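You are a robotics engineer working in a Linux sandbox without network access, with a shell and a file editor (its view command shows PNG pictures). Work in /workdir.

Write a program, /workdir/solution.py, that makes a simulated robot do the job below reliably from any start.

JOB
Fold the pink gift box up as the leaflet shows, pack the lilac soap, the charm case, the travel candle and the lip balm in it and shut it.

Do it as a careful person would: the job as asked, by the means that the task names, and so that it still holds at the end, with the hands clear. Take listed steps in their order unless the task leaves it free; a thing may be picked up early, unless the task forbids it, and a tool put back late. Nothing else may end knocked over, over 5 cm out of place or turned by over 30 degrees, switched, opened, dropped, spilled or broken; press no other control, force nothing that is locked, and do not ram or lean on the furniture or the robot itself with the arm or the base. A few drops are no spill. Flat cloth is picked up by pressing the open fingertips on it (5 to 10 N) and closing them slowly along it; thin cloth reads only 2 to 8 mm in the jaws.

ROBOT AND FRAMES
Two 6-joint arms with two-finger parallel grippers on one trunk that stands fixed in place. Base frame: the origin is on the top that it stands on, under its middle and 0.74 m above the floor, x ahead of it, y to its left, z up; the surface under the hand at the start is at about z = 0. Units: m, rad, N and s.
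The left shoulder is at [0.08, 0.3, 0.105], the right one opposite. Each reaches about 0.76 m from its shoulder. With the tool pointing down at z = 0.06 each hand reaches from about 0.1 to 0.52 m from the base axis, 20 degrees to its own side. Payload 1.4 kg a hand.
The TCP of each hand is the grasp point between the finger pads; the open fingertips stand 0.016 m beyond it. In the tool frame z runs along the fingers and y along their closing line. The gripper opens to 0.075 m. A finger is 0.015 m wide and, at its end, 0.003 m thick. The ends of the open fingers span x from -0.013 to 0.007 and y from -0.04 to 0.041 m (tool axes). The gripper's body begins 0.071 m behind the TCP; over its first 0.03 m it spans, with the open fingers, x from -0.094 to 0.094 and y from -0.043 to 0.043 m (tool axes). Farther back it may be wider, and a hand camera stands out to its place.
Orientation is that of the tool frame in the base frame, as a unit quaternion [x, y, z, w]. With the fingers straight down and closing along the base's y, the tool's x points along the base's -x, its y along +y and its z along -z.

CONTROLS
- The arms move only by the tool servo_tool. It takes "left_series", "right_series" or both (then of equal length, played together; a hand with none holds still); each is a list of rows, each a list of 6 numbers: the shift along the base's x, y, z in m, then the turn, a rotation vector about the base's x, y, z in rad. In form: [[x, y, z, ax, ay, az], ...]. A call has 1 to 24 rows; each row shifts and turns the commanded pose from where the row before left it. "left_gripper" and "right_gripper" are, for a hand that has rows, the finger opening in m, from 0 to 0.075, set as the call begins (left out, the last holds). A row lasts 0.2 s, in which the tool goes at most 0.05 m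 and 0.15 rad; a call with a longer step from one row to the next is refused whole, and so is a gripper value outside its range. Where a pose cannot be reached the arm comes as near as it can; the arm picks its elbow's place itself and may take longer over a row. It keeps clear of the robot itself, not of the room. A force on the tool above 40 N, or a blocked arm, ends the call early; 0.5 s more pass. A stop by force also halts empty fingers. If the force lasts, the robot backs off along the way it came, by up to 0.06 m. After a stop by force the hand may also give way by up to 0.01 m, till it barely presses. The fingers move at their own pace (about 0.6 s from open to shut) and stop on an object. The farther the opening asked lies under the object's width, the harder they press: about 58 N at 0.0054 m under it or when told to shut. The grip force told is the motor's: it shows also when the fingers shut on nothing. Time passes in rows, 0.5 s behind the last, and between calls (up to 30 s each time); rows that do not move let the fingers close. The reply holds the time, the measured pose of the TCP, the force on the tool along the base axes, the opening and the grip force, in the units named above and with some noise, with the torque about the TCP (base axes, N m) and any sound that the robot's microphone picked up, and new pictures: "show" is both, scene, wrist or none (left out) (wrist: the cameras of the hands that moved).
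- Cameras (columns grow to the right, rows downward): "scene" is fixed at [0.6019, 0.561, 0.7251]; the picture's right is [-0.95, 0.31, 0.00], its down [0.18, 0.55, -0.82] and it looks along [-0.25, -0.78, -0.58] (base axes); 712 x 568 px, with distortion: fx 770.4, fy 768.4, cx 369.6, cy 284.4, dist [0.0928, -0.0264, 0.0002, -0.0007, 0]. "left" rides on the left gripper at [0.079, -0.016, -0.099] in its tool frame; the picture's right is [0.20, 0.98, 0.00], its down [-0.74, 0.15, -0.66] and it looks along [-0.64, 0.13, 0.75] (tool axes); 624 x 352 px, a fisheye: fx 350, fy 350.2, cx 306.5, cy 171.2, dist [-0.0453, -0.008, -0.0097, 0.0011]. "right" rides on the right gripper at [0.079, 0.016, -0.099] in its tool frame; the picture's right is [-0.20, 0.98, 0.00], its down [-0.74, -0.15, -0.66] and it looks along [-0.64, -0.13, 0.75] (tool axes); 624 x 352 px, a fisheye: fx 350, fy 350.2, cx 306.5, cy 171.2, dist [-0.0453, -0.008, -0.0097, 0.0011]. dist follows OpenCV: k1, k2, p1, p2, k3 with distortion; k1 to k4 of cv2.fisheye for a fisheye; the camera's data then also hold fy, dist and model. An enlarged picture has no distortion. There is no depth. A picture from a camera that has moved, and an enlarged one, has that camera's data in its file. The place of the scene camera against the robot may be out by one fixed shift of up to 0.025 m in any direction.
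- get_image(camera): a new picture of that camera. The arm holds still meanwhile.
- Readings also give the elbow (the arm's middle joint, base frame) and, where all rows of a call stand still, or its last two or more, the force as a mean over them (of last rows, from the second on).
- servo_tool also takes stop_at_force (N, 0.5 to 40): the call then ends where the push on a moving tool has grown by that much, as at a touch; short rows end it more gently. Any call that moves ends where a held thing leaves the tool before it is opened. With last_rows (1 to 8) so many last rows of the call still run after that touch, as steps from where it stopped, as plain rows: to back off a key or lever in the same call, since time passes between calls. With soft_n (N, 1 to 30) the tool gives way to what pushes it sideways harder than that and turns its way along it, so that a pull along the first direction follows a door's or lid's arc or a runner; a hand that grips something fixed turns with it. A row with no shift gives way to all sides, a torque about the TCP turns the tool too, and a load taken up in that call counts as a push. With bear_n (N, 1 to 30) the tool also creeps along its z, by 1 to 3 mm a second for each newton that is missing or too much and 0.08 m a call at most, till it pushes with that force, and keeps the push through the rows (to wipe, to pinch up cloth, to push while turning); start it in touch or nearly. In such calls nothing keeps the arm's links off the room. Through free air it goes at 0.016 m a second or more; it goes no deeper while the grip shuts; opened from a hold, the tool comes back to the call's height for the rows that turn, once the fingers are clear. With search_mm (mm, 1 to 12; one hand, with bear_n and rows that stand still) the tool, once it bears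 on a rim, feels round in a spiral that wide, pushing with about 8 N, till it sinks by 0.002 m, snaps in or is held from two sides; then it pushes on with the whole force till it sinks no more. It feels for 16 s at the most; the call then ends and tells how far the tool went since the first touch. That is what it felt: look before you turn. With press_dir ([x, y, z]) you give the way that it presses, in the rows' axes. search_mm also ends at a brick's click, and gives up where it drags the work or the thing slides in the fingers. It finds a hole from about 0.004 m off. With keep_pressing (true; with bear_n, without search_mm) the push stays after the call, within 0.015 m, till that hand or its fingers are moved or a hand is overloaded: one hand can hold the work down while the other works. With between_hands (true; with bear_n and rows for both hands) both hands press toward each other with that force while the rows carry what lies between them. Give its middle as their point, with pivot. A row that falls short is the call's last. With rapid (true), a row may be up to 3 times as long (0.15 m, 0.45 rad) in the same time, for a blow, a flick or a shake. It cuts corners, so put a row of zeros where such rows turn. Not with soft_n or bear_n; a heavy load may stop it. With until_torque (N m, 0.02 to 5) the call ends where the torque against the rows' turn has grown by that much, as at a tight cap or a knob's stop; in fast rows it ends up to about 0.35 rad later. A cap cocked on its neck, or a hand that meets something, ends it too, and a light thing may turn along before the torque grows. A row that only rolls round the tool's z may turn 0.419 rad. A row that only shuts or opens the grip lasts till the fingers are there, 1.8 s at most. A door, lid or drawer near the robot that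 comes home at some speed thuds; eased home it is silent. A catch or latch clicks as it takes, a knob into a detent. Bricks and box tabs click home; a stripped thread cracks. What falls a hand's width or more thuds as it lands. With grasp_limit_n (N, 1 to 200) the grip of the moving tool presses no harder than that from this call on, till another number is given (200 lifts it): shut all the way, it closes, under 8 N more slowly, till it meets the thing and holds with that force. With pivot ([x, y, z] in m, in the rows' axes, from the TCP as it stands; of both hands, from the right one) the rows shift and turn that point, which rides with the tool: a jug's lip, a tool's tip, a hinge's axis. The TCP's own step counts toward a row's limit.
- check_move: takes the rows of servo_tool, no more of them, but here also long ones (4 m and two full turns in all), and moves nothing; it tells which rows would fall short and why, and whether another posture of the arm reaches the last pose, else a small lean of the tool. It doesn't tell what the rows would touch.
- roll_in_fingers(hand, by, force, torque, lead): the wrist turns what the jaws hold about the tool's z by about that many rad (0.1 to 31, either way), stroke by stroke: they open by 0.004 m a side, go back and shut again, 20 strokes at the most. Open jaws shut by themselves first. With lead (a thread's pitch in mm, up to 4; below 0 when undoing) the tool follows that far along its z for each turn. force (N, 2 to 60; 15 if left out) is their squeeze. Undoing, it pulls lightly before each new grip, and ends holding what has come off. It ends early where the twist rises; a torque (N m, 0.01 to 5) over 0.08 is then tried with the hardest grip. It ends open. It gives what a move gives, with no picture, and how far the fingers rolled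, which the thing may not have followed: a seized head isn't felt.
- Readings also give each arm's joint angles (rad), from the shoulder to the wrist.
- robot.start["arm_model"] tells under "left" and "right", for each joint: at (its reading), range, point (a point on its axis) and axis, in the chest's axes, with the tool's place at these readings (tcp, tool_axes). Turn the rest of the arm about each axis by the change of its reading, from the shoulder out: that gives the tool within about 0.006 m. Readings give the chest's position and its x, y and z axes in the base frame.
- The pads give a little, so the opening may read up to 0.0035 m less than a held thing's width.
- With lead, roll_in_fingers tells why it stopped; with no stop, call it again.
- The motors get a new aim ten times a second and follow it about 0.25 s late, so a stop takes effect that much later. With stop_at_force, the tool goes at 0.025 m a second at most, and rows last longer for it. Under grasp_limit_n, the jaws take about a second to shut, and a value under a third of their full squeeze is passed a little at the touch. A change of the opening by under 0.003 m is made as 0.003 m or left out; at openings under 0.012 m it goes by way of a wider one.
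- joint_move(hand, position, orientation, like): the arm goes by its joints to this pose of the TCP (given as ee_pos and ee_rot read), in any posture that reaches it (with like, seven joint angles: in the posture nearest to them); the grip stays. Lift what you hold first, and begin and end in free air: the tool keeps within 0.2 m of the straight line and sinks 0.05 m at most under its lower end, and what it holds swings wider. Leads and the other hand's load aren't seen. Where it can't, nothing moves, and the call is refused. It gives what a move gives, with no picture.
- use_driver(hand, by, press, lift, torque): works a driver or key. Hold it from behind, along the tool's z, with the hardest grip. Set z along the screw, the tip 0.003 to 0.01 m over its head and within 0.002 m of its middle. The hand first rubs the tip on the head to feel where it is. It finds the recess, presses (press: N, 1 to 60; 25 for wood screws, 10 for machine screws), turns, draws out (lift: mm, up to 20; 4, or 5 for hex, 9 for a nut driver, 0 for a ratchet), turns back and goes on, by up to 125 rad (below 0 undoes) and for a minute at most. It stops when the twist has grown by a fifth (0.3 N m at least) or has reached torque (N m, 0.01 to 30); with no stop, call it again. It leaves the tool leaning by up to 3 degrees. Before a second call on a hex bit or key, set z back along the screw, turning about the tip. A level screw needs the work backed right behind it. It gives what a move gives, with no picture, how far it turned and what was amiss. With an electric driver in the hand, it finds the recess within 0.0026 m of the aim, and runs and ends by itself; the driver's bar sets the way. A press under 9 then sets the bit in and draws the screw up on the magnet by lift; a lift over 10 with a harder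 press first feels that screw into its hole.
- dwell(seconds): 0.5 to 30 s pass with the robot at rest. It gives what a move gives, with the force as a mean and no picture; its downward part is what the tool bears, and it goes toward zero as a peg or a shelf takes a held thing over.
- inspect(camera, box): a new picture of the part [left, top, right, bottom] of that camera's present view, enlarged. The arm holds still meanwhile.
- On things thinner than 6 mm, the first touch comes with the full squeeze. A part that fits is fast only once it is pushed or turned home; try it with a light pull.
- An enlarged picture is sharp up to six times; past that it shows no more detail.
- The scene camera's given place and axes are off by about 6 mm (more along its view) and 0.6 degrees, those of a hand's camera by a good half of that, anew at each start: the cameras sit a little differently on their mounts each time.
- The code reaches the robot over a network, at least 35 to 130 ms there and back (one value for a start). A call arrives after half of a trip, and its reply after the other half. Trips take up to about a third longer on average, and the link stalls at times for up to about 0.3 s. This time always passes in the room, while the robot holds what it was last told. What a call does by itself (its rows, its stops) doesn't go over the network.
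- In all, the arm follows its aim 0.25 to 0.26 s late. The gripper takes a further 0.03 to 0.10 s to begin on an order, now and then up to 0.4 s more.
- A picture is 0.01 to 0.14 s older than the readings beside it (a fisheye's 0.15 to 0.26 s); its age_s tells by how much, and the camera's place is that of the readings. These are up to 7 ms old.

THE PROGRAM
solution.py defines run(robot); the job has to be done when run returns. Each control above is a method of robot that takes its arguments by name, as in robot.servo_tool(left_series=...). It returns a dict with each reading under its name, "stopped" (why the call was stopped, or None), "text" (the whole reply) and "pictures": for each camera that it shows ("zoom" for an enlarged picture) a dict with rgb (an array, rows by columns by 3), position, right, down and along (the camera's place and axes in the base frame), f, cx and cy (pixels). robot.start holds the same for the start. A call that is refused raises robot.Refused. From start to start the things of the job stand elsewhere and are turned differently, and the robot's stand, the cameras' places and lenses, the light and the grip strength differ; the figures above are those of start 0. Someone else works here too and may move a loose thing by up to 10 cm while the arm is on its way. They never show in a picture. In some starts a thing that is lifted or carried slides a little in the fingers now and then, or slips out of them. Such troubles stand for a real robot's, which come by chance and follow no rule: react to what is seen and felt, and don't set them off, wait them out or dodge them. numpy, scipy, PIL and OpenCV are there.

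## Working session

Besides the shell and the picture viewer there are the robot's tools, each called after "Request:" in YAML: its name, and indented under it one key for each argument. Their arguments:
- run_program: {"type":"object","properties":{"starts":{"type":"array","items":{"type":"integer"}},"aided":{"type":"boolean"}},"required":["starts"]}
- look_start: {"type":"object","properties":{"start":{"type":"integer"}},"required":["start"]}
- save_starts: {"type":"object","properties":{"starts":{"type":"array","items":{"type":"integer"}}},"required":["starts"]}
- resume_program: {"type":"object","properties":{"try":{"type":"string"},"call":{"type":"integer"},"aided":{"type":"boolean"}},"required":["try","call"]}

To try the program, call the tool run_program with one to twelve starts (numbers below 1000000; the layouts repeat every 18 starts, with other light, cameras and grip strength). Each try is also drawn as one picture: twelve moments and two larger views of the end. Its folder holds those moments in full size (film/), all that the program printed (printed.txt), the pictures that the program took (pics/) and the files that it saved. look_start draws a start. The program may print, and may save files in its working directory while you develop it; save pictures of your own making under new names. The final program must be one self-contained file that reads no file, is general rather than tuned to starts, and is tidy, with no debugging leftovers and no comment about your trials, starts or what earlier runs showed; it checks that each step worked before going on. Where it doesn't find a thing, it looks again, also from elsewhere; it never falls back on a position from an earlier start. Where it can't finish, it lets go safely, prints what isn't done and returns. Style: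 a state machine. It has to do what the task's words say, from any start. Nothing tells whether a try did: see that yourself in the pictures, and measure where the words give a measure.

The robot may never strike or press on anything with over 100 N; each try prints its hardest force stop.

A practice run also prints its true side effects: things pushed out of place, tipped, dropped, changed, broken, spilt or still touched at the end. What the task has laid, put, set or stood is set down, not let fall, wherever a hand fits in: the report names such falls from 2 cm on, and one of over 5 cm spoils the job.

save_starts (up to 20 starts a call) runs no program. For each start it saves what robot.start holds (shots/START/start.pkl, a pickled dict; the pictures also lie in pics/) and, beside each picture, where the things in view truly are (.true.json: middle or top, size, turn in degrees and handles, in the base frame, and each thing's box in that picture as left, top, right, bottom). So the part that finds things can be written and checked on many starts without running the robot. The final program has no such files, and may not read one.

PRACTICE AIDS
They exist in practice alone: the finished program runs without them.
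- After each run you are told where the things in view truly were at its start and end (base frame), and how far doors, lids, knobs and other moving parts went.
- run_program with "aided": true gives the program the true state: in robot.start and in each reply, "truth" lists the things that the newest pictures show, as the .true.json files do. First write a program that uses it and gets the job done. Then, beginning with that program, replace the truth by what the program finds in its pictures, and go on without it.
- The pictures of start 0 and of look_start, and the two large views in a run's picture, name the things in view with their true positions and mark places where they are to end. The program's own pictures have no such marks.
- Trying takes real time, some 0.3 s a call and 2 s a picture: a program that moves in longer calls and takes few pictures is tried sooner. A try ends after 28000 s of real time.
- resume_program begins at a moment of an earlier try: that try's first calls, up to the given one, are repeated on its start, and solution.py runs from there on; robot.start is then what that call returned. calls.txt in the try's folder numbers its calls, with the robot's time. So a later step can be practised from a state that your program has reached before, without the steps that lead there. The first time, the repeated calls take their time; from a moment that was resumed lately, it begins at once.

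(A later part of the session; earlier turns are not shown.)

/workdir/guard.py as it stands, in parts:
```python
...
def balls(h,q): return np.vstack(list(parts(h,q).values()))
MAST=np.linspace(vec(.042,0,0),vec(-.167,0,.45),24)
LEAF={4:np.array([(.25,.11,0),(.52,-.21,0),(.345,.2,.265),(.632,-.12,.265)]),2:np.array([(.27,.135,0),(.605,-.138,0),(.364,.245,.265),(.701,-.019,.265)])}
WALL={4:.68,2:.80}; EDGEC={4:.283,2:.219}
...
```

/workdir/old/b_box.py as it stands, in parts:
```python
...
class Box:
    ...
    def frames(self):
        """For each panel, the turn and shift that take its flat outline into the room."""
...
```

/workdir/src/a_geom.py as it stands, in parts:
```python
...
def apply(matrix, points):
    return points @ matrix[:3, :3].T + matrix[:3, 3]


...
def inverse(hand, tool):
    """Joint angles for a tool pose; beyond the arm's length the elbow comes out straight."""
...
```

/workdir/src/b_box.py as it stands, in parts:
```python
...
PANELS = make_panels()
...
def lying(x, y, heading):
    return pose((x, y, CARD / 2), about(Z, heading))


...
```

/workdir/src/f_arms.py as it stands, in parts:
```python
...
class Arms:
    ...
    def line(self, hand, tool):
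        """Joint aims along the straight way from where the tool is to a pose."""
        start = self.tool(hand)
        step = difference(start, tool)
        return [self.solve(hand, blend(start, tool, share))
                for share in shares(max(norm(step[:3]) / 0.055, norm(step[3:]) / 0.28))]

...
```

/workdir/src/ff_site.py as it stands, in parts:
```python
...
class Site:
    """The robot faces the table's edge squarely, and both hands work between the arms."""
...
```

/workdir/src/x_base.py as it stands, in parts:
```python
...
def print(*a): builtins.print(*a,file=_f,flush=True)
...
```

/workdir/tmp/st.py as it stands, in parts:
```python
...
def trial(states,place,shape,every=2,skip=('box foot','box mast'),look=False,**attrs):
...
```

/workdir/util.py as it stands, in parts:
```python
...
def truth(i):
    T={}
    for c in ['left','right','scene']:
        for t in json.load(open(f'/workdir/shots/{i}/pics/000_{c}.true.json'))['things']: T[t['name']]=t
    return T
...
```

```bash
cd /workdir && cat dry.py guard.py mkdev src/y_truth.py src/z_dev.py; cat tmp/x_inject.py
```

```text
# kinematic dry run of solution.py (dev build): [SEED=n TH=0.015] python3 dry.py LAYOUT [edge] [v]
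import sys,os,numpy as np; sys.path.insert(0,'/workdir'); from util import load,truth
os.chdir('/workdir/tmp'); G={}; exec(compile(open('/workdir/solution.py').read(),'/workdir/solution.py','exec'),G); globals().update({k:v for k,v in G.items() if k[0]!='_'})
exec(open('/workdir/guard.py').read())
st=int(sys.argv[1]); CORNER=st if st in(2,4) else None; TH=float(os.environ.get('TH',0.012)); ROWS=[]
class Fake:
    Refused=KeyError; hook=None
    def __init__(s):
        s.start=load(st); s.start['truth']=list(TR.values()); s.t=0; s.w={h:.075 for h in HANDS}
        r=Mirror(s).reflect(s.start) if st==2 else s.start
        s.T={h:pose(r[h+'_ee_pos'],Rotation.from_quat(r[h+'_ee_rot']).as_matrix()) for h in HANDS}
    def rep(s):
        r=dict(stopped=None,text='clock',clock=s.t,heard='click')
        for h in HANDS: r.update({h+'_ee_pos':s.T[h][:3,3],h+'_ee_rot':Rotation.from_matrix(s.T[h][:3,:3]).as_quat(),h+'_grip_width':max(s.w[h],.008),h+'_wrist_force':[0,0,0]})
        return r
    def dwell(s,seconds): s.t+=seconds; return s.rep()
    def get_image(s,camera): return dict(pictures=s.start['pictures'])
    def inspect(s,**k): return {}
    def servo_tool(s,**k):
        n=max(len(k.get(h+'_series',())) for h in HANDS); mv=[h for h in HANDS if h+'_series' in k]
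        f=sys._getframe(); where=[]
        while f: where.insert(0,f.f_code.co_name); f=f.f_back
        where=tuple(w for w in dict.fromkeys(where) if w not in('<module>','run','work','step','call','play','servo_tool','cc','<lambda>','trial'))
        for i in range(n):
            for h in mv:
                s.w[h]=k.get(h+'_gripper',s.w[h]); row=np.array(k[h+'_series'][i]); assert norm(row[:3])<=.05 and norm(row[3:])<=.15,row
                s.T[h]=motion(row,s.T[h][:3,3])@s.T[h]
            ROWS.append((where,dict(s.T),G['JOB'].box,mv))
        s.t+=.6+.2*n; return s.rep()
TR=truth(st)
if st==2: TR={t['name']:t for t in mirtruth(TR.values())}
TB=truebox(TR.values()); EDGE=EDGEC[st] if CORNER else float(sys.argv[2]) if len(sys.argv)>2 else 0.42
if 'lilac soap' not in TR: TR['lilac soap']=dict(name='lilac soap',centre=[.2,-.2,.013],yaw=30)
G['open_side']=lambda v:CORNER and 'right'
G['Bench'].glance=lambda s,*h,**k:setattr(s,'box_seen',True) or []; Dev.zoom=Dev.note=Dev.snap=lambda s,*a,**k:None; Tracker.observe=lambda s,*a:1; Tracker.locate=lambda s,v:s.expect(TB)
y0=TB.centre[1]; bare=((CELLS[...,0]<EDGE)&(abs(CELLS[...,1]-y0)<0.65)).astype(np.uint8)
if CORNER:
    a,b=LEAF[st][:2]; bare=((CELLS@Corner.outward<EDGE)&(CELLS@vec(-.707,.707,0)<.25)&(((CELLS-a)@np.cross(Z,unit(b-a))<0)|(((CELLS-b)@unit(b-a)>.03)&(CELLS@Corner.outward>-.47)))).astype(np.uint8)
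G['bare_table']=lambda v:bare
def ng(s,v,names,in_box=False): s.gifts.update({n:pose((*TR[n]['centre'][:2],0),about(Z,TR[n]['yaw']+90)) for n in names if not in_box}); s.gifts.update(PUT)
PUT={}; _c=Dev.carry
def cc(s,n,*a): _c(s,n,*a); PUT[n]=s.gifts[n]
Dev.carry=cc
Dev.note_gifts=ng; Dev.check_load=lambda s:None; Dev.sight=lambda s,h,n,p,t:p
_l=Arms.lower; Arms.lower=lambda s,h,t:_l(s,h,t)*0
if 'SEED' in os.environ:
    ti=Tracker.__init__
    def init(s):
        ti(s); g=np.random.default_rng(int(os.environ['SEED']))
        for k in (0,18): s.errors[k:k+6]=rad(g.normal(size=6)*vec(.6,.5,1.2,2.8,1.8,3.2))
    Tracker.__init__=init
def judge(rows,every=1):
    W={}; last=None
    for where,T,box,mv in rows[::-every]:
        for k,d in margins({h:inverse(h,t) for h,t in T.items()},box if box is not last and where[0]!='survey' else None,CORNER,mv).items():
            w=W.setdefault(where,{}); w[k]=min(w.get(k,9),d)
        last=box
    return dict(list(W.items())[::-1])
def report(W):
    for where,w in W.items():
        bad={k:round(d*1e3) for k,d in w.items() if d<(0.001 if k.endswith('slack') or k in('box foot','box mast') else TH)}
        if bad: print('/'.join(where[:1]+where[1:][-2:]),' '.join('%s=%d,'%x for x in bad.items()))
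if not os.environ.get('LIB'):
    F=Fake(); G['run'](F); report(judge(ROWS)); pickle.dump([(w,T,plain(b),m) for w,T,b,m in ROWS],open('rows%d.pkl'%st,'wb'))
    L=open('out.txt').readlines()
    if 'v' in sys.argv: print(' '.join(l.split()[1] for l in L if l[:2]=='=='),*[l for l in L if '. put' in l])
    print(''.join(l for l in dict.fromkeys(L) if l[:4] in('!! T','!! C','== E') or 'Error' in l),end='')
# offline collision model
def parts(h,q):
    T,_=forward(h,q); s=HANDS[h]; R1=turn(q[0]*Z); p2=shoulder(h)+R1@vec(.02,0,0); p3=p2+R1@turn(q[1]*Y)@vec(0,0,.264); R3=R1@turn((q[1]+q[2]-np.pi/2)*Y); p4=p3+R3@vec(.245,0,.06); p5=apply(T,vec(-.044,0,-.1663))
    L=lambda a,b,n=6: a+np.arange(n)[:,None]/(n-1)*(b-a)
    return dict(motor=apply(T,_MO),body=apply(T,_BO),cam=apply(T,L(vec(-.02,0,-.12),vec(.085,-.016*s,-.105))),
      wrist=L(p4,p5,3),fore=L(p3+R3@vec(0.04,0,.06),p4),upper=L(p2,p3,8),foot=L(shoulder(h)*(1,1,.3),shoulder(h),4))
_MO=np.linspace(vec(-.044,0,-.08),vec(-.044,0,-.18),5); _BO=np.array([(x,y,-.065) for x in (-.085,-.045,-.005) for y in(-.025,.025)])
RADII=dict(motor=.04,body=.025,cam=.025,wrist=.05,fore=.04,upper=.04,foot=.05)
_P=parts('left',np.zeros(6)); PNAME=np.array([k for k,v in _P.items() for _ in v]); PRAD=np.array([RADII[k] for k in PNAME])
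def balls(h,q): return np.vstack(list(parts(h,q).values()))
MAST=np.linspace(vec(.042,0,0),vec(-.167,0,.45),24)
LEAF={4:np.array([(.25,.11,0),(.52,-.21,0),(.345,.2,.265),(.632,-.12,.265)]),2:np.array([(.27,.135,0),(.605,-.138,0),(.364,.245,.265),(.701,-.019,.265)])}
WALL={4:.68,2:.80}; EDGEC={4:.283,2:.219}
def leafdist(P,k):
    "signed-ish distance to the leaflet (solid wedge behind the sheet)"
    a,b,c,d=LEAF[k]; e=unit(b-a); n=np.cross(Z,e); W=norm(b-a); s=(P-a)@e; t=(P-a)@n; z=P[:,2]; D=(c-a)@n; up=unit(vec(D,.265))
    w=np.clip(t*up[0]+z*up[1],0,np.hypot(D,.265)); g=np.hypot(t-w*up[0],z-w*up[1]); g=np.where((t*up[1]>z*up[0])&(z<.265),-g,g)
    o=np.maximum(-s,s-W); return np.where((o>0)&(g>0),np.hypot(o,g),np.maximum(o,g))
def margins(Q,box=None,corner=None,moving=HANDS):
    "dict what -> margin in m (joint slack/5)"
    o={}; B={h:balls(h,q) for h,q in Q.items()}
    for h in moving:
        q=Q[h]; o[h[0]+' slack']=slack(q)/5; o[h[0]+' room']=room(h,q,[] if corner else Site().fences)
        m=(PNAME=='fore')|(PNAME=='wrist')|(PNAME=='upper'); o[h[0]+' mast']=(norm(B[h][m][:,None]-MAST,axis=2).min(1)-PRAD[m]).min()-.03
        if corner:
            d=leafdist(B[h],corner)-PRAD; o[h[0]+' leaf '+PNAME[d.argmin()]]=d.min()
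            o[h[0]+' wall']=min(((WALL[corner]-B[h][:,0]-B[h][:,1])*.707-PRAD).min(),(.38-(B[h][:,1]-B[h][:,0])*.707-PRAD).min())
    if len(Q)==2:
        d=norm(B['left'][:,None]-B['right'],axis=2)-PRAD[:,None]-PRAD; i,j=np.unravel_index(d.argmin(),d.shape); o['arms %s-%s'%(PNAME[i],PNAME[j])]=d.min()-.005
    if box is not None and corner:
        P=box.rim()[0][::3]; o['box leaf']=leafdist(P,corner).min(); low=P[P[:,2]<.06]
        o['box mast']=norm(low[:,:2],axis=1).min()-.05; o['box foot']=norm(np.maximum(np.abs(low[:,:2]-(.06,-.3))-(.036,.1),0),axis=1).min()
    return o
#!/usr/bin/env python3
"""mkdev [last=STATE] [from=RUN:STATE[:k],...] [first=STATE] [extra=file]"""
import sys,glob,pickle,base64,py_compile,zlib
o=dict(a.split('=') for a in sys.argv[1:]); snaps=[]
for spec in filter(None,o.get('from','').split(',')):
    r,st,*k=spec.split(':')
    for d in sorted(glob.glob(f'/workdir/runs/{r}' + ('' if '_start' in r else '*'))):
        L=pickle.load(open(d+'/log.pkl','rb')); c=[(n,b) for n,b in L['snaps'] if pickle.loads(b)['state']==st]; i=int(k[0]) if k else 0
        if len(c)<=i or not c: continue
        n,b=c[i]; e=[e[3] for e in L['log'] if e[0]<=n and 'clock' in e[3]][-1]
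        snaps.append((e['clock'],n,base64.b64encode(zlib.compress(b)).decode())); print('resume',d.split('/')[-1],'call',n,'clock',e['clock'])
s=''.join(open(f).read() for f in sorted(glob.glob('/workdir/src/[a-h]*_*.py'))+['/workdir/src/y_truth.py'])
s+=f"FIRST={o.get('first')!r}; LAST={o.get('last')!r}; SNAP={snaps!r}; OPT={o!r}\n"+open('/workdir/src/z_dev.py').read()
if 'extra' in o: s+=open(o['extra']).read()
open('/workdir/solution.py','w').write(s); py_compile.compile('/workdir/solution.py',doraise=True)
np.set_printoptions(precision=4,suppress=True,linewidth=190)
NAMES={'front wall':'front','wall top':'top','inner wall':'inner','back wall':'back','lid':'lid','lid flap':'tuck'}
for _a,_t in (('right','+'),('left','-')): NAMES.update({_a+' side':'side'+_t,_a+' front ear':'front ear'+_t,_a+' back ear':'back ear'+_t,_a+' lid wing':'wing'+_t})
SHORT={n:(''.join(w[0] for w in n.split())+n[-1] if n[-1] in '+-' else n[:2]) for n in CREASES}
def mirtruth(things):
    o=[]
    for t in things:
        t=dict(t); t['name']=' '.join(OTHER.get(w,w) for w in t['name'].split())
        for k in ('centre','pivot','top'):
            if k in t: t[k]=[t[k][0],-t[k][1],t[k][2]]
        if 'axis' in t: t['axis']=[-t['axis'][0],t['axis'][1],-t['axis'][2]]
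        if 'yaw' in t: t['yaw']=wrap(180-t['yaw'])
        o.append(t)
    return o
class DevMirror(Mirror):
    def __init__(s,r): super().__init__(r); s.start={**r.start,'truth':mirtruth(r.start.get('truth') or [])}
    def reflect(s,r):
        r=super().reflect(r); r['truth']=mirtruth(r.get('truth') or [])
        for h in HANDS: r[h+'_wrist_force']=s.FLIP*r[h+'_wrist_force']
        return r
    def get_image(s,camera):
        g=s.robot; keep={}
        class P:
            def get_image(_,camera): keep.update(g.get_image(camera=camera)); return keep
        s.robot=P(); r=super().get_image(camera); s.robot=g; r['truth']=mirtruth(keep.get('truth') or []); return r
    def inspect(s,camera,box): return {k:v for k,v in s.robot.inspect(camera=camera,box=[712-box[2],box[1],712-box[0],box[3]]).items() if k!='truth'}
def truebox(things,old=None):
    T={t['name'].replace('pink gift box ',''):t for t in things}
    ang={**(old.angles if old else {}),**{NAMES[n]:x['now'] for n,x in T.items() if n in NAMES}}
    m=Box(np.eye(4),ang); A=[];B=[]
    for n,x in T.items():
        if n in NAMES:
            c=PANELS[NAMES[n]].parent; ok=True
            while c!='base': ok&=c in [NAMES[k] for k in T if k in NAMES]; c=PANELS[c].parent
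            if ok:
                p,ax=m.hinge(NAMES[n]); A+=[p+ax*.04,p-ax*.04]; B+=[x['pivot']+vec(*x['axis'])*.04,x['pivot']-vec(*x['axis'])*.04]
    if len(A)<4:
        t=T.get('pink gift box')
        return Box(lying(*t['centre'][:2],t['yaw']-90),ang) if t else old and old.folded(ang)
    A=np.array(A);B=np.array(B); R=Rotation.align_vectors(B-B.mean(0),A-A.mean(0))[0].as_matrix(); c=B.mean(0)-R@A.mean(0)
    for child,par in (('lid','back'),('lid flap','lid'),('wall top','front')):
        if child in T and par not in [NAMES[k] for k in T if k in NAMES]:
            p=apply(invert(Box(pose(c,R),ang).frames[PANELS[par].parent]),vec(*T[child]['pivot']))-PANELS[par].hinge
            ang[par]=deg(np.arctan2(p[2],p@PANELS[par].outward))
    if R[2,2]>0.99993 and c[2]<0.0028: return Box(lying(c[0],c[1],bearing(R[:,0])),ang)
    return Box(pose(c,R),ang)
def boxstr(b,th=2.5):
    if b is not None and b.angles["tuck"]>10: b=b.folded({n:0 for n in ("front","top","inner","side+","side-","front ear+","front ear-") if 74<b.angles[n]<106})
    if b is None: return 'none'
    R=b.place[:3,:3]; s='(%d,%d,%d) h%.0f'%(*np.round(b.centre*1e3),b.heading)
    if R[2,2]<0.9999: s+=' nose%+.0f roll%+.0f'%(deg(np.arcsin(R[2,0])),deg(np.arcsin(R[2,1])))
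    return s+' '+' '.join('%s%s%.0f'%(SHORT[n],'' if n[-1] in '+-' and a>0 else '=',a) for n,a in b.angles.items() if abs(a)>th)
import zlib,builtins,pickle,base64,traceback,time
_f=open('out.txt','w')
def say(*a): builtins.print(*a,file=_f,flush=True)
class Spy:
    def __init__(s,r): s.r=r; s.start=r.start; s.Refused=r.Refused; s.n=0; s.log=[]; s.true=None; s.T={}; s.clock=0; s.see(r.start); s.npic=0
    def see(s,r):
        if r.get('truth'):
            s.true=truebox(r['truth'],s.true); s.T.update({t['name']:t for t in r['truth']})
        s.clock=r.get('clock',s.clock)
    def __getattr__(s,name):
        def call(**k):
            r=getattr(s.r,name)(**k); s.n+=1; s.see(r); s.npic+=name in('get_image','inspect')
            s.log.append((s.n,name,k,{'where':[(f.name,f.lineno) for f in traceback.extract_stack() if f.filename==run.__code__.co_filename][:-1],**{a:b for a,b in r.items() if a!='pictures'}}))
            if name in('servo_tool','dwell'):
                for l in r['text'].split('\n'):
                    if not any(w in l[:22] for w in ('clock','ee_pos','ee_rot','wrist_force','moment','grip_width','grasp_force','joint angles','elbow:','chest','joints allow','mean force','stops so far','stopped in')): say('  >>',s.n,l[-120:])
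            return r
        return call
def plain(b): return b and (b.place,b.angles)
def gap(b,t):
    d=difference(t.place,b.place); return '%+.0f %+.0f %+.1f'%(d[0]*1e3,d[1]*1e3,deg(d[5]))+''.join(' %s %.0f/%.0f'%(SHORT[n],b.angles[n],t.angles[n]) for n in CREASES if abs(b.angles[n]-t.angles[n])>9)
class Dev(Job):
    def __init__(s,robot,site):
        super().__init__(robot,site); s.looks=[]; s.snaps=[]; s.scene=None; s.pics={}; t=s.tracker; observe=t.observe
        def watched(views,span,swing):
            s.looks.append(dict(n=s.robot.n,pics=[v.number for v in views],span=span,swing=swing,loose=set(t.loose),guess=plain(t.box),true=plain(s.robot.true),errors=t.errors.copy(),spread=t.spread.copy(),state=s.state))
            q=observe(views,span,swing); s.looks[-1].update(q=q,found=plain(t.box))
            if s.robot.true: say('  . look',s.robot.n,''.join(v.name[0] for v in views),'q%.2f'%q,gap(t.box,s.robot.true))
            return q
        t.observe=watched
    def picture(s,c):
        v=super().picture(c); v.number=s.robot.npic-1; s.pics[v.number]=dict(n=s.robot.n,cam=c,joints=v.joints,balance=v.balance,camera=v.camera,T={n:t for n,t in s.robot.T.items() if n in GIFTS}); return v
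    def note(s,tag=''):
        r=s.arms.reply
        say('  ',s.robot.n,tag,boxstr(s.robot.true),'| w %.1f %.1f'%(r['left_grip_width']*1e3,r['right_grip_width']*1e3),'F',*[np.round(r[h+'_wrist_force']).astype(int).tolist() for h in HANDS])
    def zoom(s,half=0.16,P=(0,0,0.02)):
        s.scene=s.scene or s.picture('scene'); P=apply((s.robot.true or s.box).place,vec(*P)); c=s.scene.project(P); w=half*s.scene.lens['f']/norm(P-s.scene.eye)
        b=[int(x) for x in (max(0,c[0]-w),max(0,c[1]-w*.8),min(712,c[0]+w),min(568,c[1]+w*.8))]
        if b[2]-b[0]>30 and b[3]-b[1]>30: s.robot.inspect(camera='scene',box=b)
    def gifterr(s,n):
        t=s.robot.T.get(n); return n[:5]+(' none' if n not in s.gifts else ' ?' if not t else ' %s'%np.round((s.gifts[n][:2,3]-t['centre'][:2])*1e3).astype(int).tolist())
    def note_gifts(s,views,names,in_box=False):
        super().note_gifts(views,names,in_box); say('  . gifts',*map(s.gifterr,names))
    def carry(s,name,*a):
        super().carry(name,*a); say('  . put',s.gifterr(name),s.gifts[name][:2,3].round(2),s.robot.true and name in s.robot.T and ((apply(invert(s.robot.true.place),vec(*s.robot.T[name]['centre']))[:2]-SLOTS[name][:2])*1e3).round())
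    def pick(s,view,name,lean,source):
        super().pick(view,name,lean,source); say('  . pick',view.name[0],lean,'level %.0f'%(s.load[3][2,3]*1e3))
    def snap(s):
        t=s.tracker
        s.snaps.append((s.robot.n,pickle.dumps({**{k:v for k,v in s.__dict__.items() if k not in('robot','tracker','arms','looks','snaps','scene','pics','trouble','views','site')},'aim':dict(s.arms.aim),'clicks':s.arms.clicks,'locked':t.locked,'squeeze':dict(s.arms.squeeze),'fences':list(s.site.fences),'edge':s.site.edge,'errors':t.errors,'spread':t.spread,'box':plain(s.box),'true':plain(s.robot.true),'T':s.robot.T})))
    def step(s):
        s.snap()
        if s.state==LAST or s.robot.clock>float(OPT.get('until',1e9)): raise KeyboardInterrupt
        say('==',s.state,s.robot.n,'t%.0f'%s.robot.clock,boxstr(s.robot.true)); return super().step()
    def recover(s):
        say('!! TROUBLE',s.trouble,[f.name for f in traceback.extract_tb(s.trouble.__traceback__)][1:]); s.note(); s.zoom()
        s.troubles=getattr(s,'troubles',0)+1
        if s.troubles>int(OPT.get('troubles',4)): raise KeyboardInterrupt
        return super().recover()
def run(robot):
    side=open_side(View("scene",robot.start["pictures"]["scene"])); spy=Spy(DevMirror(robot) if side=='left' else robot); j=Dev(spy,Corner() if side else Site()); globals()['JOB']=j
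    if SNAP:
        _,n,b=min(SNAP,key=lambda x:abs(x[0]+0.6-spy.clock)); spy.n+=n; spy.log=[(spy.n,*spy.log[0][1:])]; say('resumed',n,spy.clock)
        d=pickle.loads(zlib.decompress(base64.b64decode(b))); d.pop('bounds',0); j.site.fences[:]=d.pop('fences',j.site.fences); j.site.edge=d.pop('edge'); j.arms.aim=d.pop('aim'); j.arms.clicks=d.pop('clicks'); j.tracker.locked=d.pop('locked',{**LOCKED,'front':89.3} if j.arms.clicks else {}); j.arms.squeeze=d.pop('squeeze',dict.fromkeys(HANDS,0)); j.tracker.errors=d.pop('errors'); j.tracker.spread=d.pop('spread'); j.tracker.box=Box(*d.pop('box')); t=d.pop('true'); spy.true=t and Box(*t); spy.T=d.pop('T'); j.__dict__.update(d)
        j.state=FIRST or j.state; j.troubles=0
    try: j.work()
    except KeyboardInterrupt: pass
    except Exception: say('!! CRASH',traceback.format_exc(-4)[-900:])
    j.snap(); say('== END',j.state,spy.n,'t%.0f'%spy.clock,boxstr(spy.true))
    try: j.zoom()
    finally: pickle.dump(dict(log=spy.log,looks=j.looks,snaps=j.snaps,pics=j.pics,side=side),open('log.pkl','wb'))

LAYOUTS={0:(.261,-.298),1:(.237,-.318),2:(.262,.269),3:(.201,.117),4:(.279,-.375),5:(.322,.24),6:(.252,-.288),7:(.265,-.342),8:(.298,-.315),9:(.259,-.22),10:(.21,-.174),11:(.256,.297),12:(.247,.28),13:(.268,-.167),14:(.262,-.3),15:(.198,.074),16:(.178,.081),17:(.227,-.205)}
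YAWS=[85,75,-110,85,-18,116,116,66,94,57,74,118,116,103,105,91,-94,65]
def layout(s):
    t=[t for t in s.robot.start['truth'] if t['name']=='pink gift box'][0]
    return min(LAYOUTS,key=lambda k:norm(vec(*LAYOUTS[k])-t['centre'][:2])+0.002*abs(YAWS[k]-t['yaw']))
def lock_front(s):
    if layout(s) in eval(OPT.get('lockfail','()')) and s.visits['lock_front']==1: raise Trouble('INJECTED')
    return Job.lock_front(s)
def tuck_in(s):
    k=eval(OPT.get('lidfail','{}')).get(layout(s))
    if k is not None and s.visits['tuck_in']==1:
        play=s.arms.play; left=[k]
        def counted(*a,**kw):
            left[0]-=1
            if left[0]<0: del s.arms.play; raise Trouble('INJECTED')
            return play(*a,**kw)
        s.arms.play=counted
    return Job.tuck_in(s)
Dev.lock_front=lock_front; Dev.tuck_in=tuck_in
```

```bash
cd /workdir && cat src/c_view.py src/d_track.py src/e_find.py; ls shots/4/pics
```

```text
# ---------------------------------------------------------------- pictures

TABLE_TINT = vec(0.93, 1.0, 0.86)


class View:
    """A picture with its camera, and the colour classes that the searches use."""

    def __init__(self, name, picture, joints=None, balance=None):
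        self.name, self.lens, self.joints = name, picture, joints
        self.given = pose(picture["position"],
                          np.array([picture["right"], picture["down"], picture["along"]]).T)
        self.camera = self.given
        rgb = cv2.GaussianBlur(np.asarray(picture["rgb"], np.float32), (0, 0), 0.8) + 2
        self.height, self.width = rgb.shape[:2]
        ratio = rgb / rgb[..., 1:2]
        green = ((ratio[..., 0] < 0.99) & (ratio[..., 0] > 0.8) & (ratio[..., 2] < 0.97)
                 & (rgb[..., 1] > 70))
        self.balance = np.ones(3) if balance is None else balance
        if green.mean() > 0.05:
            self.balance = TABLE_TINT / np.median(ratio[green], 0)
        self.rgb = rgb * self.balance.astype(np.float32)
        r, g, b = np.moveaxis(self.rgb, 2, 0)
        self.light = (r + g + b) / 3
        self.red, self.blue = np.log(r / g), np.log(b / g)
        self.pink = self.red - np.abs(self.blue - 0.02)
        self.blush = r - g - np.abs(b - 1.02 * g)
        self.table = (self.red < 0) & (self.red > -0.25) & (self.blue < -0.05) & (self.light > 40)
        self.table_light = np.median(self.light[self.table]) if self.table.any() else 255
        self.card = (1 * (self.pink > 0.17) - (self.pink < -0.08)) * (self.light > 40)

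    @property
    def eye(self):
        return self.camera[:3, 3]

    def project(self, points):
        x, y, z = np.moveaxis((points - self.eye) @ self.camera[:3, :3], -1, 0)
        model, k = self.lens.get("model"), self.lens.get("dist")
        if model == "fisheye":
            r = np.hypot(x, y) + 1e-9
            t = np.minimum(np.arctan2(r, z), 1.35)
            scale = t * np.polyval([k[3], k[2], k[1], k[0], 1], t * t) / r
            x, y = x * scale, y * scale
        else:
            x, y = x / np.maximum(z, 1e-3), y / np.maximum(z, 1e-3)
            if model:
                r2 = np.minimum(x * x + y * y, 1.0)
                scale = np.polyval([k[4], k[1], k[0], 1], r2)
                x, y = (x * scale + 2 * k[2] * x * y + k[3] * (r2 + 2 * x * x),
                        y * scale + 2 * k[3] * x * y + k[2] * (r2 + 2 * y * y))
        return np.stack([self.lens["f"] * x + self.lens["cx"],
                         self.lens.get("fy", self.lens["f"]) * y + self.lens["cy"]], -1)

    def ground(self, pixel, height):
        """The point at a height that shows at a pixel."""
        ray = self.camera[:3, 2].copy()
        for _ in range(12):
            ray += self.camera[:3, :2] @ (pixel - self.project(self.eye + ray)) / self.lens["f"]
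        return self.eye + ray * (height - self.eye[2]) / min(ray[2], -1e-3)

    def inside(self, pixels, border=2):
        return np.all((pixels > border) & (pixels < vec(self.width, self.height) - 1 - border), -1)

    @staticmethod
    def read(image, pixels):
        return cv2.remap(image, pixels.astype(np.float32), None, cv2.INTER_LINEAR)

    def astride(self, box, gap):
        """For each rim point, the step that passes its edge by `gap` as the camera sees it."""
        points, outward, normal = box.rim()
        step = np.cross(points - self.eye, np.cross(outward, normal))
        return points, step * (gap * np.sign(np.sum(step * outward, 1)) / norm(step, axis=1))[:, None]

    def probes(self, box, gap):
        """Pairs of points just inside and just outside the box's silhouette."""
        points, step = self.astride(box, gap)
        keep = box.covers(self.eye, points - step) & ~box.covers(self.eye, points + step)
        return np.stack([points - step, points + step])[:, keep]

    def agreement(self, probes):
        """How many probe pairs straddle an end of the card, less those that contradict it."""
        pixels = self.project(probes)
        columns, rows = np.moveaxis(pixels.round().astype(int), -1, 0)
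        seen = self.card[rows % self.height, columns % self.width] * self.inside(pixels)
        inner, outer = seen[..., 0, :], seen[..., 1, :]
        return np.sum(1.0 * (inner - outer == 2) - 0.7 * (inner < 0) - 0.7 * (outer > 0), -1)

    def match_rim(self, box, reach):
        """Pairs the box's edges with the ends of pink found within `reach` pixels of them.

        Gives the rim indices, the side of the card that faces the camera, the edges' normals
        and the pixels found, and then the indices of all rim points that ought to show.
        """
        points, outward, normal = box.rim()
        sight = self.eye - points
        facing = np.sum(sight * normal, 1) / norm(sight, axis=1)
        face = np.sign(facing)[:, None] * CARD / 2
        near = points + face * normal
        pixels = self.project(near)
        along = self.project(near + 0.001 * np.cross(outward, normal)) - pixels
        out = along[:, ::-1] * (1, -1) / (norm(along, axis=1)[:, None] + 1e-9)
        spread = np.sum((self.project(near + 0.001 * outward) - pixels) * out, 1)
        out *= np.sign(spread)[:, None]
        cut = np.sum((self.project(points - face * normal) - pixels) * out, 1) * RIM_CUT
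        backed = box.covers(self.eye, sum(self.astride(box, 0.005)))
        due = np.flatnonzero(self.inside(pixels, 5) & (np.abs(facing) > 0.12)
                             & (~backed | (cut > 1)) & ~box.hides(self.eye, near))
        if not len(due):
            return due, face[due], out[due], pixels[due], due
        pixels, out, cut = pixels[due, None], out[due, None], cut[due, None, None]
        steps = np.arange(-reach, reach + 0.1, 0.5 if reach < 12 else 1.0)
        line = pixels + out * steps[None, :, None]
        before, beyond = line - 2.5 * out, line + (3 + np.maximum(cut, 0)) * out
        fall = self.read(self.blush, line - out) - self.read(self.blush, line + out)
        ground = self.read(self.pink, beyond)
        good = ((self.read(self.pink, before) > 0.17)
                & (fall > 0.22 * self.read(self.blush, before))
                & (fall >= np.roll(fall, 1, 1)) & (fall > np.roll(fall, -1, 1))
                & ((ground < -0.07) | ((ground > 0.17) & (cut[..., 0] > 1)))
                & (self.read(self.light, beyond) > 0.5 * self.read(self.light, before))
                & self.inside(before) & self.inside(beyond))
        good[:, [0, -1]] = False
        rows = np.flatnonzero(good.any(1))
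        best = np.argmin(np.where(good, np.abs(steps), np.inf), 1)[rows]
        low, mid, high = (fall[rows, best + k] for k in (-1, 0, 1))
        shift = (steps[1] - steps[0]) * 0.5 * (low - high) / (low - 2 * mid + high)
        out = out[rows, 0]
        return due[rows], face[due[rows]], out, line[rows, best] + shift[:, None] * out, due

    def rim_error(self, box, match):
        """How many pixels each paired edge is off, and how that changes as the edge moves."""
        index, face, out, found, _ = match
        points, _, normal = box.rim()[:, index]
        points = points + face * normal
        pixels = self.project(points)
        slope = np.stack([np.sum((self.project(points + 1e-4 * axis) - pixels) * out, 1)
                          for axis in (X, Y, Z)], 1) / 1e-4
        return np.sum((pixels - found) * out, 1), np.hstack([slope, np.cross(points, slope)])


# ---------------------------------------------------------------- tracking

def six(shift, angle):
    return np.r_[[shift] * 3, [rad(angle)] * 3]


class Tracker:
    """A Kalman filter over the box's state and the errors of the arms and cameras.

    Each arm has offsets of its joints, of its foot and of its camera's mount. Each picture has
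    a small error of its own as well.
    """

    SLOTS = {"left": slice(0, 18), "right": slice(18, 36), "scene": slice(36, 42)}
    PICTURE, PLACE, FOLDS = slice(42, 48), slice(48, 54), slice(54, 68)

    def __init__(self):
        arm = np.r_[rad(vec(0.7, 1, 2, 2, 2, 3)), six(0.002, 0.3), six(0.002, 0.25)]
        self.errors = np.zeros(48)
        self.spread = np.diag(np.r_[arm, arm, six(0.012, 0.5), np.ones(26)] ** 2)
        self.box, self.loose, self.shapes, self.locked = Box(lying(0.25, 0, 0)), set(), [], {}

    def foot(self, hand):
        return motion(self.errors[self.SLOTS[hand]][6:12], shoulder(hand))

    def tool(self, hand, joints):
        """Where the tool truly is at these joint readings."""
        return self.foot(hand) @ forward(hand, joints + self.errors[self.SLOTS[hand]][:6])[0]

    def joints(self, hand, tool):
        """The joint readings at which the tool truly has this pose."""
        return inverse(hand, invert(self.foot(hand)) @ tool) - self.errors[self.SLOTS[hand]][:6]

    def correct(self, view):
        """Sets the view's true camera pose; gives the camera's twist for each error."""
        slot, columns = self.SLOTS[view.name], np.zeros((6, 48))
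        errors = self.errors[slot]
        if view.name == "scene":
            view.camera = motion(errors, view.given[:3, 3]) @ view.given
            columns[:, slot] = twists(np.eye(3), view.eye)
        else:
            hand, tool = view.name, self.tool(view.name, view.joints)
            mount = invert(forward(hand, view.joints)[0]) @ view.given
            view.camera = tool @ motion(errors[12:], HAND_CAMERA) @ mount
            columns[:, slot] = np.hstack([forward(hand, view.joints + errors[:6])[1],
                                          twists(np.eye(3), shoulder(hand)),
                                          twists(tool[:3, :3], view.eye)])
        columns[:, self.PICTURE] = twists(np.eye(3), view.eye)
        view.camera = motion(self.errors[self.PICTURE], view.eye) @ view.camera
        return columns

    def forget(self, slot, deviations):
        self.spread[slot, :] = self.spread[:, slot] = 0
        self.spread[slot, slot] = np.diag(np.square(deviations))

    def expect(self, box, loose=(), shapes=()):
        """Starts anew from where the box ought to be.

        The `loose` creases are in doubt, and the box may have any of the `shapes` instead.
        """
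        self.box, self.loose = box.folded(self.locked), self.loose | set(loose)
        self.shapes += shapes
        self.forget(self.PLACE, vec(0.03, 0.03, 0.0004, 0.004, 0.004, 0.3))
        self.forget(self.FOLDS, rad([
            15 if name in self.loose else 5 if angle > 5 and name not in self.locked else 0.7
            for name, angle in box.angles.items()]))

    def locate(self, views):
        """Looks for the box all over the table."""
        boxes = [self.search(views, self.box.placed(lying(0.25, 0, heading)), 0.42, 45)
                 for heading in (0, 90, 180, 270)]
        self.expect(max(boxes, key=lambda box: sum(view.agreement(view.probes(box, 0.014))
                                                   for view in views)))

    def observe(self, views, span, swing):
        """Finds the box in pictures; gives the best share of its edges that one of them shows."""
        seen = max((self.search(views, self.box.folded(shape), span, swing)
                    for shape in [{}, *self.shapes]), key=lambda box: self.score(views, box))
        for name in [name for name in CREASES if name in self.loose]:
            seen = self.sweep(views, seen, name)
        self.box, self.loose, self.shapes = seen.placed(self.box.place), set(), []
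        if norm(difference(self.box.place, seen.place) * six(1, 8)) > 0.06:
            self.expect(seen)
        return max([self.fit(view, self.search([view], self.box.placed(seen.place), 0.035, 8))
                    for view in views])

    @staticmethod
    def search(views, box, span, swing):
        """The box, slid by up to `span` and turned by up to `swing` to where it agrees best."""
        for gap, angle in ((0.018, 8), (0.009, 3), (0.004, 1.5)):
            shifts = np.arange(-np.ceil(span / gap), np.ceil(span / gap) + 1) * gap
            shifts = np.stack(np.meshgrid(shifts, shifts, 0), -1).reshape(-1, 3)
            probes = [view.probes(box, gap)[:, ::round(gap / 0.0045)] for view in views]
            best = []
            for k in np.arange(-np.ceil(swing / angle), np.ceil(swing / angle) + 1):
                turned = motion(np.r_[ORIGIN, rad(k * angle) * Z], box.corners().mean(0))
                scores = sum(view.agreement(apply(turned, pairs) + shifts[:, None, None])
                             for view, pairs in zip(views, probes))
                scores = scores - 20 * norm(shifts, axis=1) - 0.01 * abs(k) * angle
                best.append((scores.max(), pose(shifts[scores.argmax()]) @ turned))
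            box = box.placed(max(best, key=lambda b: b[0])[1] @ box.place)
            span, swing = 1.3 * gap, 1.3 * angle
        return box

    @staticmethod
    def score(views, box):
        return sum(view.agreement(view.probes(box, 0.003)) + len(view.match_rim(box, 3)[0])
                   for view in views)

    def sweep(self, views, box, name):
        """The box with one crease at the angle at which it agrees best."""
        return max([box] + [box.folded({name: angle}) for angle in range(0, 101, 5)],
                   key=lambda trial: self.score(views, trial)
                   - 0.15 * abs(trial.angles[name] - box.angles[name]))

    def shift_state(self, box, errors, change):
        self.errors = errors + change[:48]
        self.box = Box(motion(change[self.PLACE], box.centre) @ box.place,
                       zip(CREASES, list(box.angles.values()) + deg(change[self.FOLDS])))

    def fit(self, view, seen):
        """Fits the box's edges to a picture, from where it was seen; gives the share found."""
        self.forget(self.PICTURE, six(0.0012, 0.25))
        box, errors, change = self.box, self.errors, np.zeros(68)
        self.box, change[self.PLACE] = seen, difference(box.place, seen.place)
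        prior = weight = invert(self.spread)
        for reach in (18, 12, 8, 5, 4, 3):
            columns = self.correct(view)
            match = view.match_rim(self.box, reach)
            if len(match[0]) < 25:
                self.box, self.errors = box, errors
                self.correct(view)
                return 0.0
            miss, slope = view.rim_error(self.box, match)
            points, axes = np.moveaxis([self.box.hinge(name) for name in CREASES], 1, 0)
            creases = np.hstack([np.cross(points, axes), axes]).T
            rows = np.hstack([-slope @ columns, slope @ twists(np.eye(3), self.box.centre),
                              slope @ creases * RIM_HANGS[match[0]]])
            miss = miss - rows @ change
            for _ in range(5):
                trust = 1 / (1 + ((miss + rows @ change) * 4 / reach) ** 2) / (reach / 3) ** 2
                weight = prior + rows.T @ (rows * trust[:, None])
                change = np.linalg.solve(weight, -rows.T @ (trust * miss))
            self.shift_state(box, errors, change)
        self.correct(view)
        self.errors[self.PICTURE] = 0
        self.spread = invert(weight)
        return len(match[0]) / len(match[4])


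# ---------------------------------------------------------------- gifts and table

COMPASS = np.array([about(Z, 15 * k)[:2, 0] for k in range(24)])
CELL = 0.005
CELLS = np.moveaxis(np.mgrid[-0.1:0.7:CELL, -0.85:0.85:CELL, 0:1][..., 0], 0, -1)


def lilac(view):
    return (view.blue > 0.13) & (view.red > 0.05) & (view.pink < 0.14) & (view.light > 30)


def teal(view):
    return (view.red < -0.33) & (view.light > 20)


def gold(view):
    return (view.red > 0.02) & (view.blue < -0.2 - view.red) & (view.light > 25)


def tin(view):
    return gold(view) | ((view.red > -0.025) & (view.red < 0.16) & (view.blue < 0.1)
                         & (view.light > 0.9 * view.table_light))


class Gift:
    """A gift's shape and colour. Its frame lies on its underside, y across the gripped width.

    Its outline repeats every `period` degrees, and `gilt` tells whether it shows any gold.
    """

    def __init__(self, size, corner, period, colour, gilt=False):
        self.length, self.width, self.height = size
        self.period, self.colour, self.gilt = period, colour, gilt
        ring = COMPASS * corner + np.sign(COMPASS + 1e-6) * (vec(*size[:2]) / 2 - corner)
        self.rings = np.array([[(x, y, z) for x, y in ring] for z in (self.height - 0.001, 0.002)])

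    def fit(self, view, blob, level):
        """The misfit and the place at which the gift matches a blob best; its sides may be dark."""
        extent = (blob @ COMPASS.T).max(0)
        spot = view.ground(extent @ COMPASS / 12, level + self.height)

        def trial(heading):
            place = pose((*spot[:2], level), about(Z, heading))
            top, foot = (view.project(apply(place, self.rings)) @ COMPASS.T).max(1)
            shift = np.zeros(2)
            for _ in range(8):
                rest = extent - COMPASS @ shift
                rest = rest - np.clip(rest, top, np.maximum(top, foot))
                shift += rest @ COMPASS / 12
            return (rest.std() + 0.5 * abs(rest.mean())) / top.mean(), place, shift

        misfit, place, shift = min(map(trial, range(0, self.period, 3)), key=lambda t: t[0])
        return misfit, pose(view.ground(view.project(spot) + shift, spot[2]) - spot) @ place

    def sightings(self, view, level=0.0, crowded=False):
        """Misfit and place for each blob in a picture with the gift's colour, size and shape.

        Unless the place is `crowded`, much of what surrounds a blob has to be table or card.
        """
        mask = cv2.morphologyEx(cv2.medianBlur(self.colour(view).astype(np.uint8), 3),
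                                cv2.MORPH_CLOSE, np.ones((5, 5)))
        if self.colour is tin:
            mask[lilac(view)] = 0
        found, golden, ground = [], gold(view), view.table | (view.pink > 0.17)
        for blob in cv2.findContours(mask, cv2.RETR_EXTERNAL, cv2.CHAIN_APPROX_SIMPLE)[0]:
            hull = cv2.convexHull(blob)
            if cv2.contourArea(hull) < 100 or not view.inside(hull).all():
                continue
            area = cv2.fillConvexPoly(np.zeros_like(mask), hull, 1) > 0
            fringe = (cv2.polylines(np.zeros_like(mask), [hull], True, 1, 13) > 0) & ~area
            if ((golden[area].mean() > 0.04) == self.gilt and mask[area].mean() > 0.4
                    and ground[fringe].mean() > (0.1 if crowded else 0.45)):
                misfit, place = self.fit(view, hull[:, 0], level)
                if misfit < 0.13 and norm(place[:2, 3] - (0.25, 0)) < 0.85:
                    found.append((misfit, place))
        return found


GIFTS = {
    "lilac soap": Gift((0.072, 0.048, 0.026), 0.005, 180, lilac),
    "charm case": Gift((0.042, 0.042, 0.030), 0.003, 90, teal),
    "travel candle": Gift((0.044, 0.044, 0.028), 0.022, 1, tin, gilt=True),
    "lip balm": Gift((0.036, 0.036, 0.024), 0.018, 1, tin),
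}


def bare_table(views):
    """Which of the cells a hand's camera has seen as bare table top."""
    bare = np.zeros(CELLS.shape[:2], bool)
    for view in views:
        bare |= ((view.read(view.table.astype(np.float32), view.project(CELLS)) > 0.5)
                 & (norm(CELLS - view.eye, axis=2) < 1.6 * view.eye[2]))
    return cv2.medianBlur(bare.astype(np.uint8), 5)


def table_end(views, through, way):
    """How far from the origin the table ends along a way, in a strip through a point."""
    points = CELLS[bare_table(views) > 0]
    lanes = np.round((points - through) @ np.cross(Z, way) / (2 * CELL))
    return np.percentile([(points[lanes == lane] @ way).max(initial=0) for lane in range(-19, 20)], 60)


def open_side(view):
    """The hand on whose side the table goes on far ahead of the robot, or None."""
    pixels = view.project(CELLS)
    ahead = (view.read(view.table.astype(np.float32), pixels) > 0.5) & (CELLS[..., 0] > 0.56)
    if ahead.sum() < 400:
        return None
    return "left" if CELLS[ahead, 1].mean() > 0 else "right"


def free_spots(views):
    """Points with bare table all round them."""
    width = cv2.distanceTransform(np.pad(bare_table(views), 1), cv2.DIST_L2, 5)[1:-1, 1:-1] * CELL
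    return CELLS[::5, ::5][width[::5, ::5] > 0.06]


000_left.json
000_left.png
000_left.true.json
000_right.json
000_right.png
000_right.true.json
000_scene.json
000_scene.png
000_scene.true.json
```

```bash
cd /workdir && python3 -c "
import cv2,glob,numpy as np
a=[cv2.imread(glob.glob(f'shots/{k}/pics/*scene.png')[0]) for k in (4,2)]
cv2.imwrite('tmp/a.png',np.hstack(a))
from util import truth
for k in (4,2):
    print(k,{n:(np.round(t['centre'],3).tolist(),t.get('yaw')) for n,t in truth(k).items() if 'centre' in t and 'pivot' not in t})
"
```

```text
4 {'pink gift box': ([0.279, -0.375, 0.002], -18.0), 'lilac soap': ([0.154, -0.106, 0.013], -106.0), 'charm case': ([0.037, -0.109, 0.015], -102.0), 'travel candle': ([0.477, -0.445, 0.014], 169.0), 'lip balm': ([0.28, -0.601, 0.012], -128.0)}
2 {'pink gift box': ([0.262, 0.269, 0.002], -110.0), 'lilac soap': ([0.514, 0.425, 0.013], -10.0), 'charm case': ([0.47, 0.541, 0.015], 48.0), 'travel candle': ([0.183, 0.087, 0.014], 58.0), 'lip balm': ([0.131, 0.042, 0.012], -72.0), 'leaflet': ([0.5, -0.023, 0.133], -141.0)}
```

View /workdir/tmp/a.png

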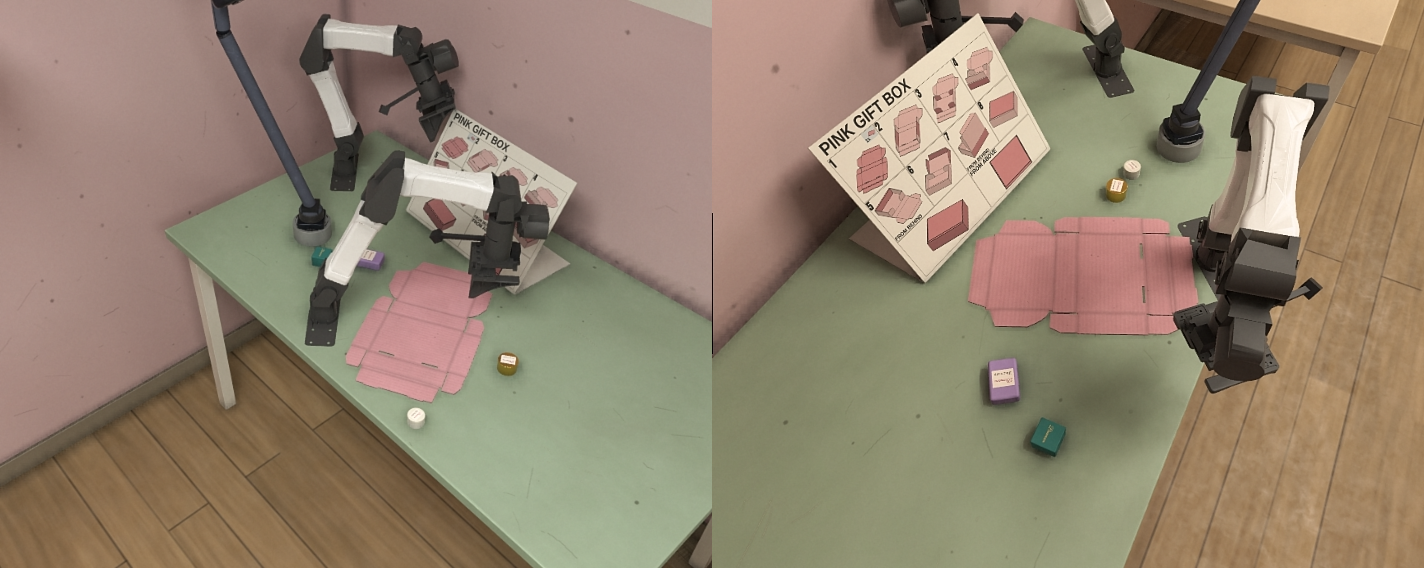

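```bash
cd /workdir && ./mkdev && cat tmp/q1.txt && cat > tmp/q3.txt <<'E'
R=['raise_front','roll_front','pinch_front','lock_front']
t=time.time()
print(trial(R,Site.rolling,S2,skip=())); print(time.time()-t)
print(trial(['fold_tuck'],Site.tucking,S3))
print(trial(['crease_wings'],Site.ironing,S5))
print(trial(['raise_lid','tuck_in','press_home'],Site.closing,S6))
E
python3 tmp/st.py 0 < tmp/q3.txt
```

```text
f=lambda x,y,h: trial(['raise_front','roll_front','pinch_front','lock_front'],lying(x,y,h),S2,rolling=lying(x,y,h))
for x0 in ((.26,-.2,115),(.22,-.13,80)): opt(f,x0,(.03,.03,10),70,'roll')
f=lambda x,y,h: trial(['crease_wings'],lying(x,y,h),S5,ironing=lying(x,y,h))
for x0 in ((.2,-.22,160),(.2,-.1,130)): opt(f,x0,(.03,.03,10),40,'iron')
(np.float64(0.009932233079921427), 'arms body-body pinch_/pinch 10 | l room roll_f/roll_front 55 | slack r4 travel 60 | r room lock_f/rise 99 | l mast pinch_/pinch 166')
0.29258108139038086
(np.float64(0.045268288574783065), 'slack r4 guide 46 | arms wrist-wrist fold_t/guide 66 | l room fold_t/guide 91 | r room fold_t/release 102 | arms wrist-body fold_t/guide 120')
(np.float64(0.043603926882229894), 'arms body-body crease/rise 44 | r room crease/crease_wings 124 | l room crease/crease_wings 124 | slack l4 travel 134 | arms cam-cam crease/travel 152')
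(np.float64(0.015348048473636211), 'l room raise_/lead 15 | arms body-body tuck_i/tuck_in 52 | r room raise_/raise_lid 54 | slack l4 travel 69 | arms wrist-body raise_/raise_lid 115')
```

```bash
cd /workdir && cat >> guard.py <<'E'
def topview(rows,corner,S=620,label=''):
    "rows: (where,T,box,mv)"
    im=np.full((int(1.0*S),int(1.35*S),3),255,np.uint8); px=lambda p:(int((0.5-p[1])*S),int((0.8-p[0])*S))
    for k in np.arange(-.9,.9,.1): cv2.line(im,px((k,-1)),px((k,1)),(235,235,235)); cv2.line(im,px((-1,k)),px((1,k)),(235,235,235))
    if corner:
        cv2.polylines(im,[np.array([px(LEAF[corner][i]) for i in(0,1,3,2)])],True,(0,0,0),2)
        for c in (WALL[corner],-EDGEC[corner]*1.414): cv2.line(im,px((c+1,-1)),px((c-1,1)),(0,120,0),2)
    cv2.circle(im,px((0,0)),int(.05*S),(90,90,90),2); cv2.line(im,px(MAST[0]),px(MAST[-1]),(90,90,90),3)
    for where,T,box,mv in rows:
        if box is not None:
            for n,p in PANELS.items(): cv2.polylines(im,[np.array([px(x) for x in apply(box.frames[n],p.outline)])],True,(200,0,255) if n!='front' else (255,0,0),1)
        for h,t in T.items():
            B=balls(h,inverse(h,t))
            for b,r in zip(B,PRAD): cv2.circle(im,px(b),int(r*S),(int(255*np.clip(b[2]/.4,0,1)),120*(h=='left'),int(255*np.clip(1-b[2]/.4,0,1))),1)
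            cv2.circle(im,px(t[:3,3]),4,(0,0,0),-1)
    cv2.putText(im,label,(5,18),0,.5,(0,0,0)); return im
E
cat > tmp/q3.txt <<'E'
R=['raise_front','roll_front','pinch_front','lock_front']
for x,y,h in ((.167,-.175,68),(.2,-.12,66),(.2,-.15,50),(.22,-.15,35),(.24,-.2,35),(.24,-.2,50)):
    print(x,y,h,trial(R,lying(x,y,h),S2,rolling=lying(x,y,h)))
x,y,h=.167,-.175,68; trial(R,lying(x,y,h),S2,rolling=lying(x,y,h))
sel=[[r for r in ROWS if k in r[0]][-1] for k in ('slide_on','roll','pinch','press')]
I=[topview([r],st,500,str(r[0])) for r in sel]
cv2.imwrite('a.png',np.vstack([np.hstack(I[:2]),np.hstack(I[2:])]))
E
python3 tmp/st.py 4 < tmp/q3.txt
```

```text
0.167 -0.175 68 (np.float64(-0.01226433646911003), 'arms body-body pinch_/pinch -11 | l leaf wrist raise_/travel 6 | l room roll_f/roll 11 | r room raise_/guide 18 | box foot raise_/clamp 30')
0.2 -0.12 66 (np.float64(-0.05055622573820344), 'l leaf body raise_/travel -50 | l leaf wrist raise_/clamp -30 | arms body-body pinch_/pinch -3 | l room pinch_/pinch 7 | box leaf raise_/clamp 11')
0.2 -0.15 50 (np.float64(-0.08320541445813691), 'l leaf wrist raise_/travel -83 | r room raise_/guide -12 | arms body-body pinch_/pinch 0 | l leaf body roll_f/roll_front 22 | box foot raise_/clamp 30')
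0.22 -0.15 35 (np.float64(-0.10959722561997348), 'l leaf wrist raise_/travel -110 | r room raise_/guide -40 | l leaf body roll_f/roll_front -5 | arms body-body pinch_/pinch 7 | box leaf raise_/clamp 27')
0.24 -0.2 35 (np.float64(-0.09438623169764604), 'l leaf wrist raise_/travel -94 | r room raise_/guide -4 | arms body-body pinch_/pinch -2 | l leaf body roll_f/roll_front 11 | box foot raise_/clamp 30')
0.24 -0.2 50 (np.float64(-0.08170526819251503), 'l leaf wrist raise_/travel -82 | arms body-body pinch_/pinch -8 | l leaf body roll_f/roll_front 24 | box foot raise_/clamp 30 | box leaf raise_/clamp 40')
```

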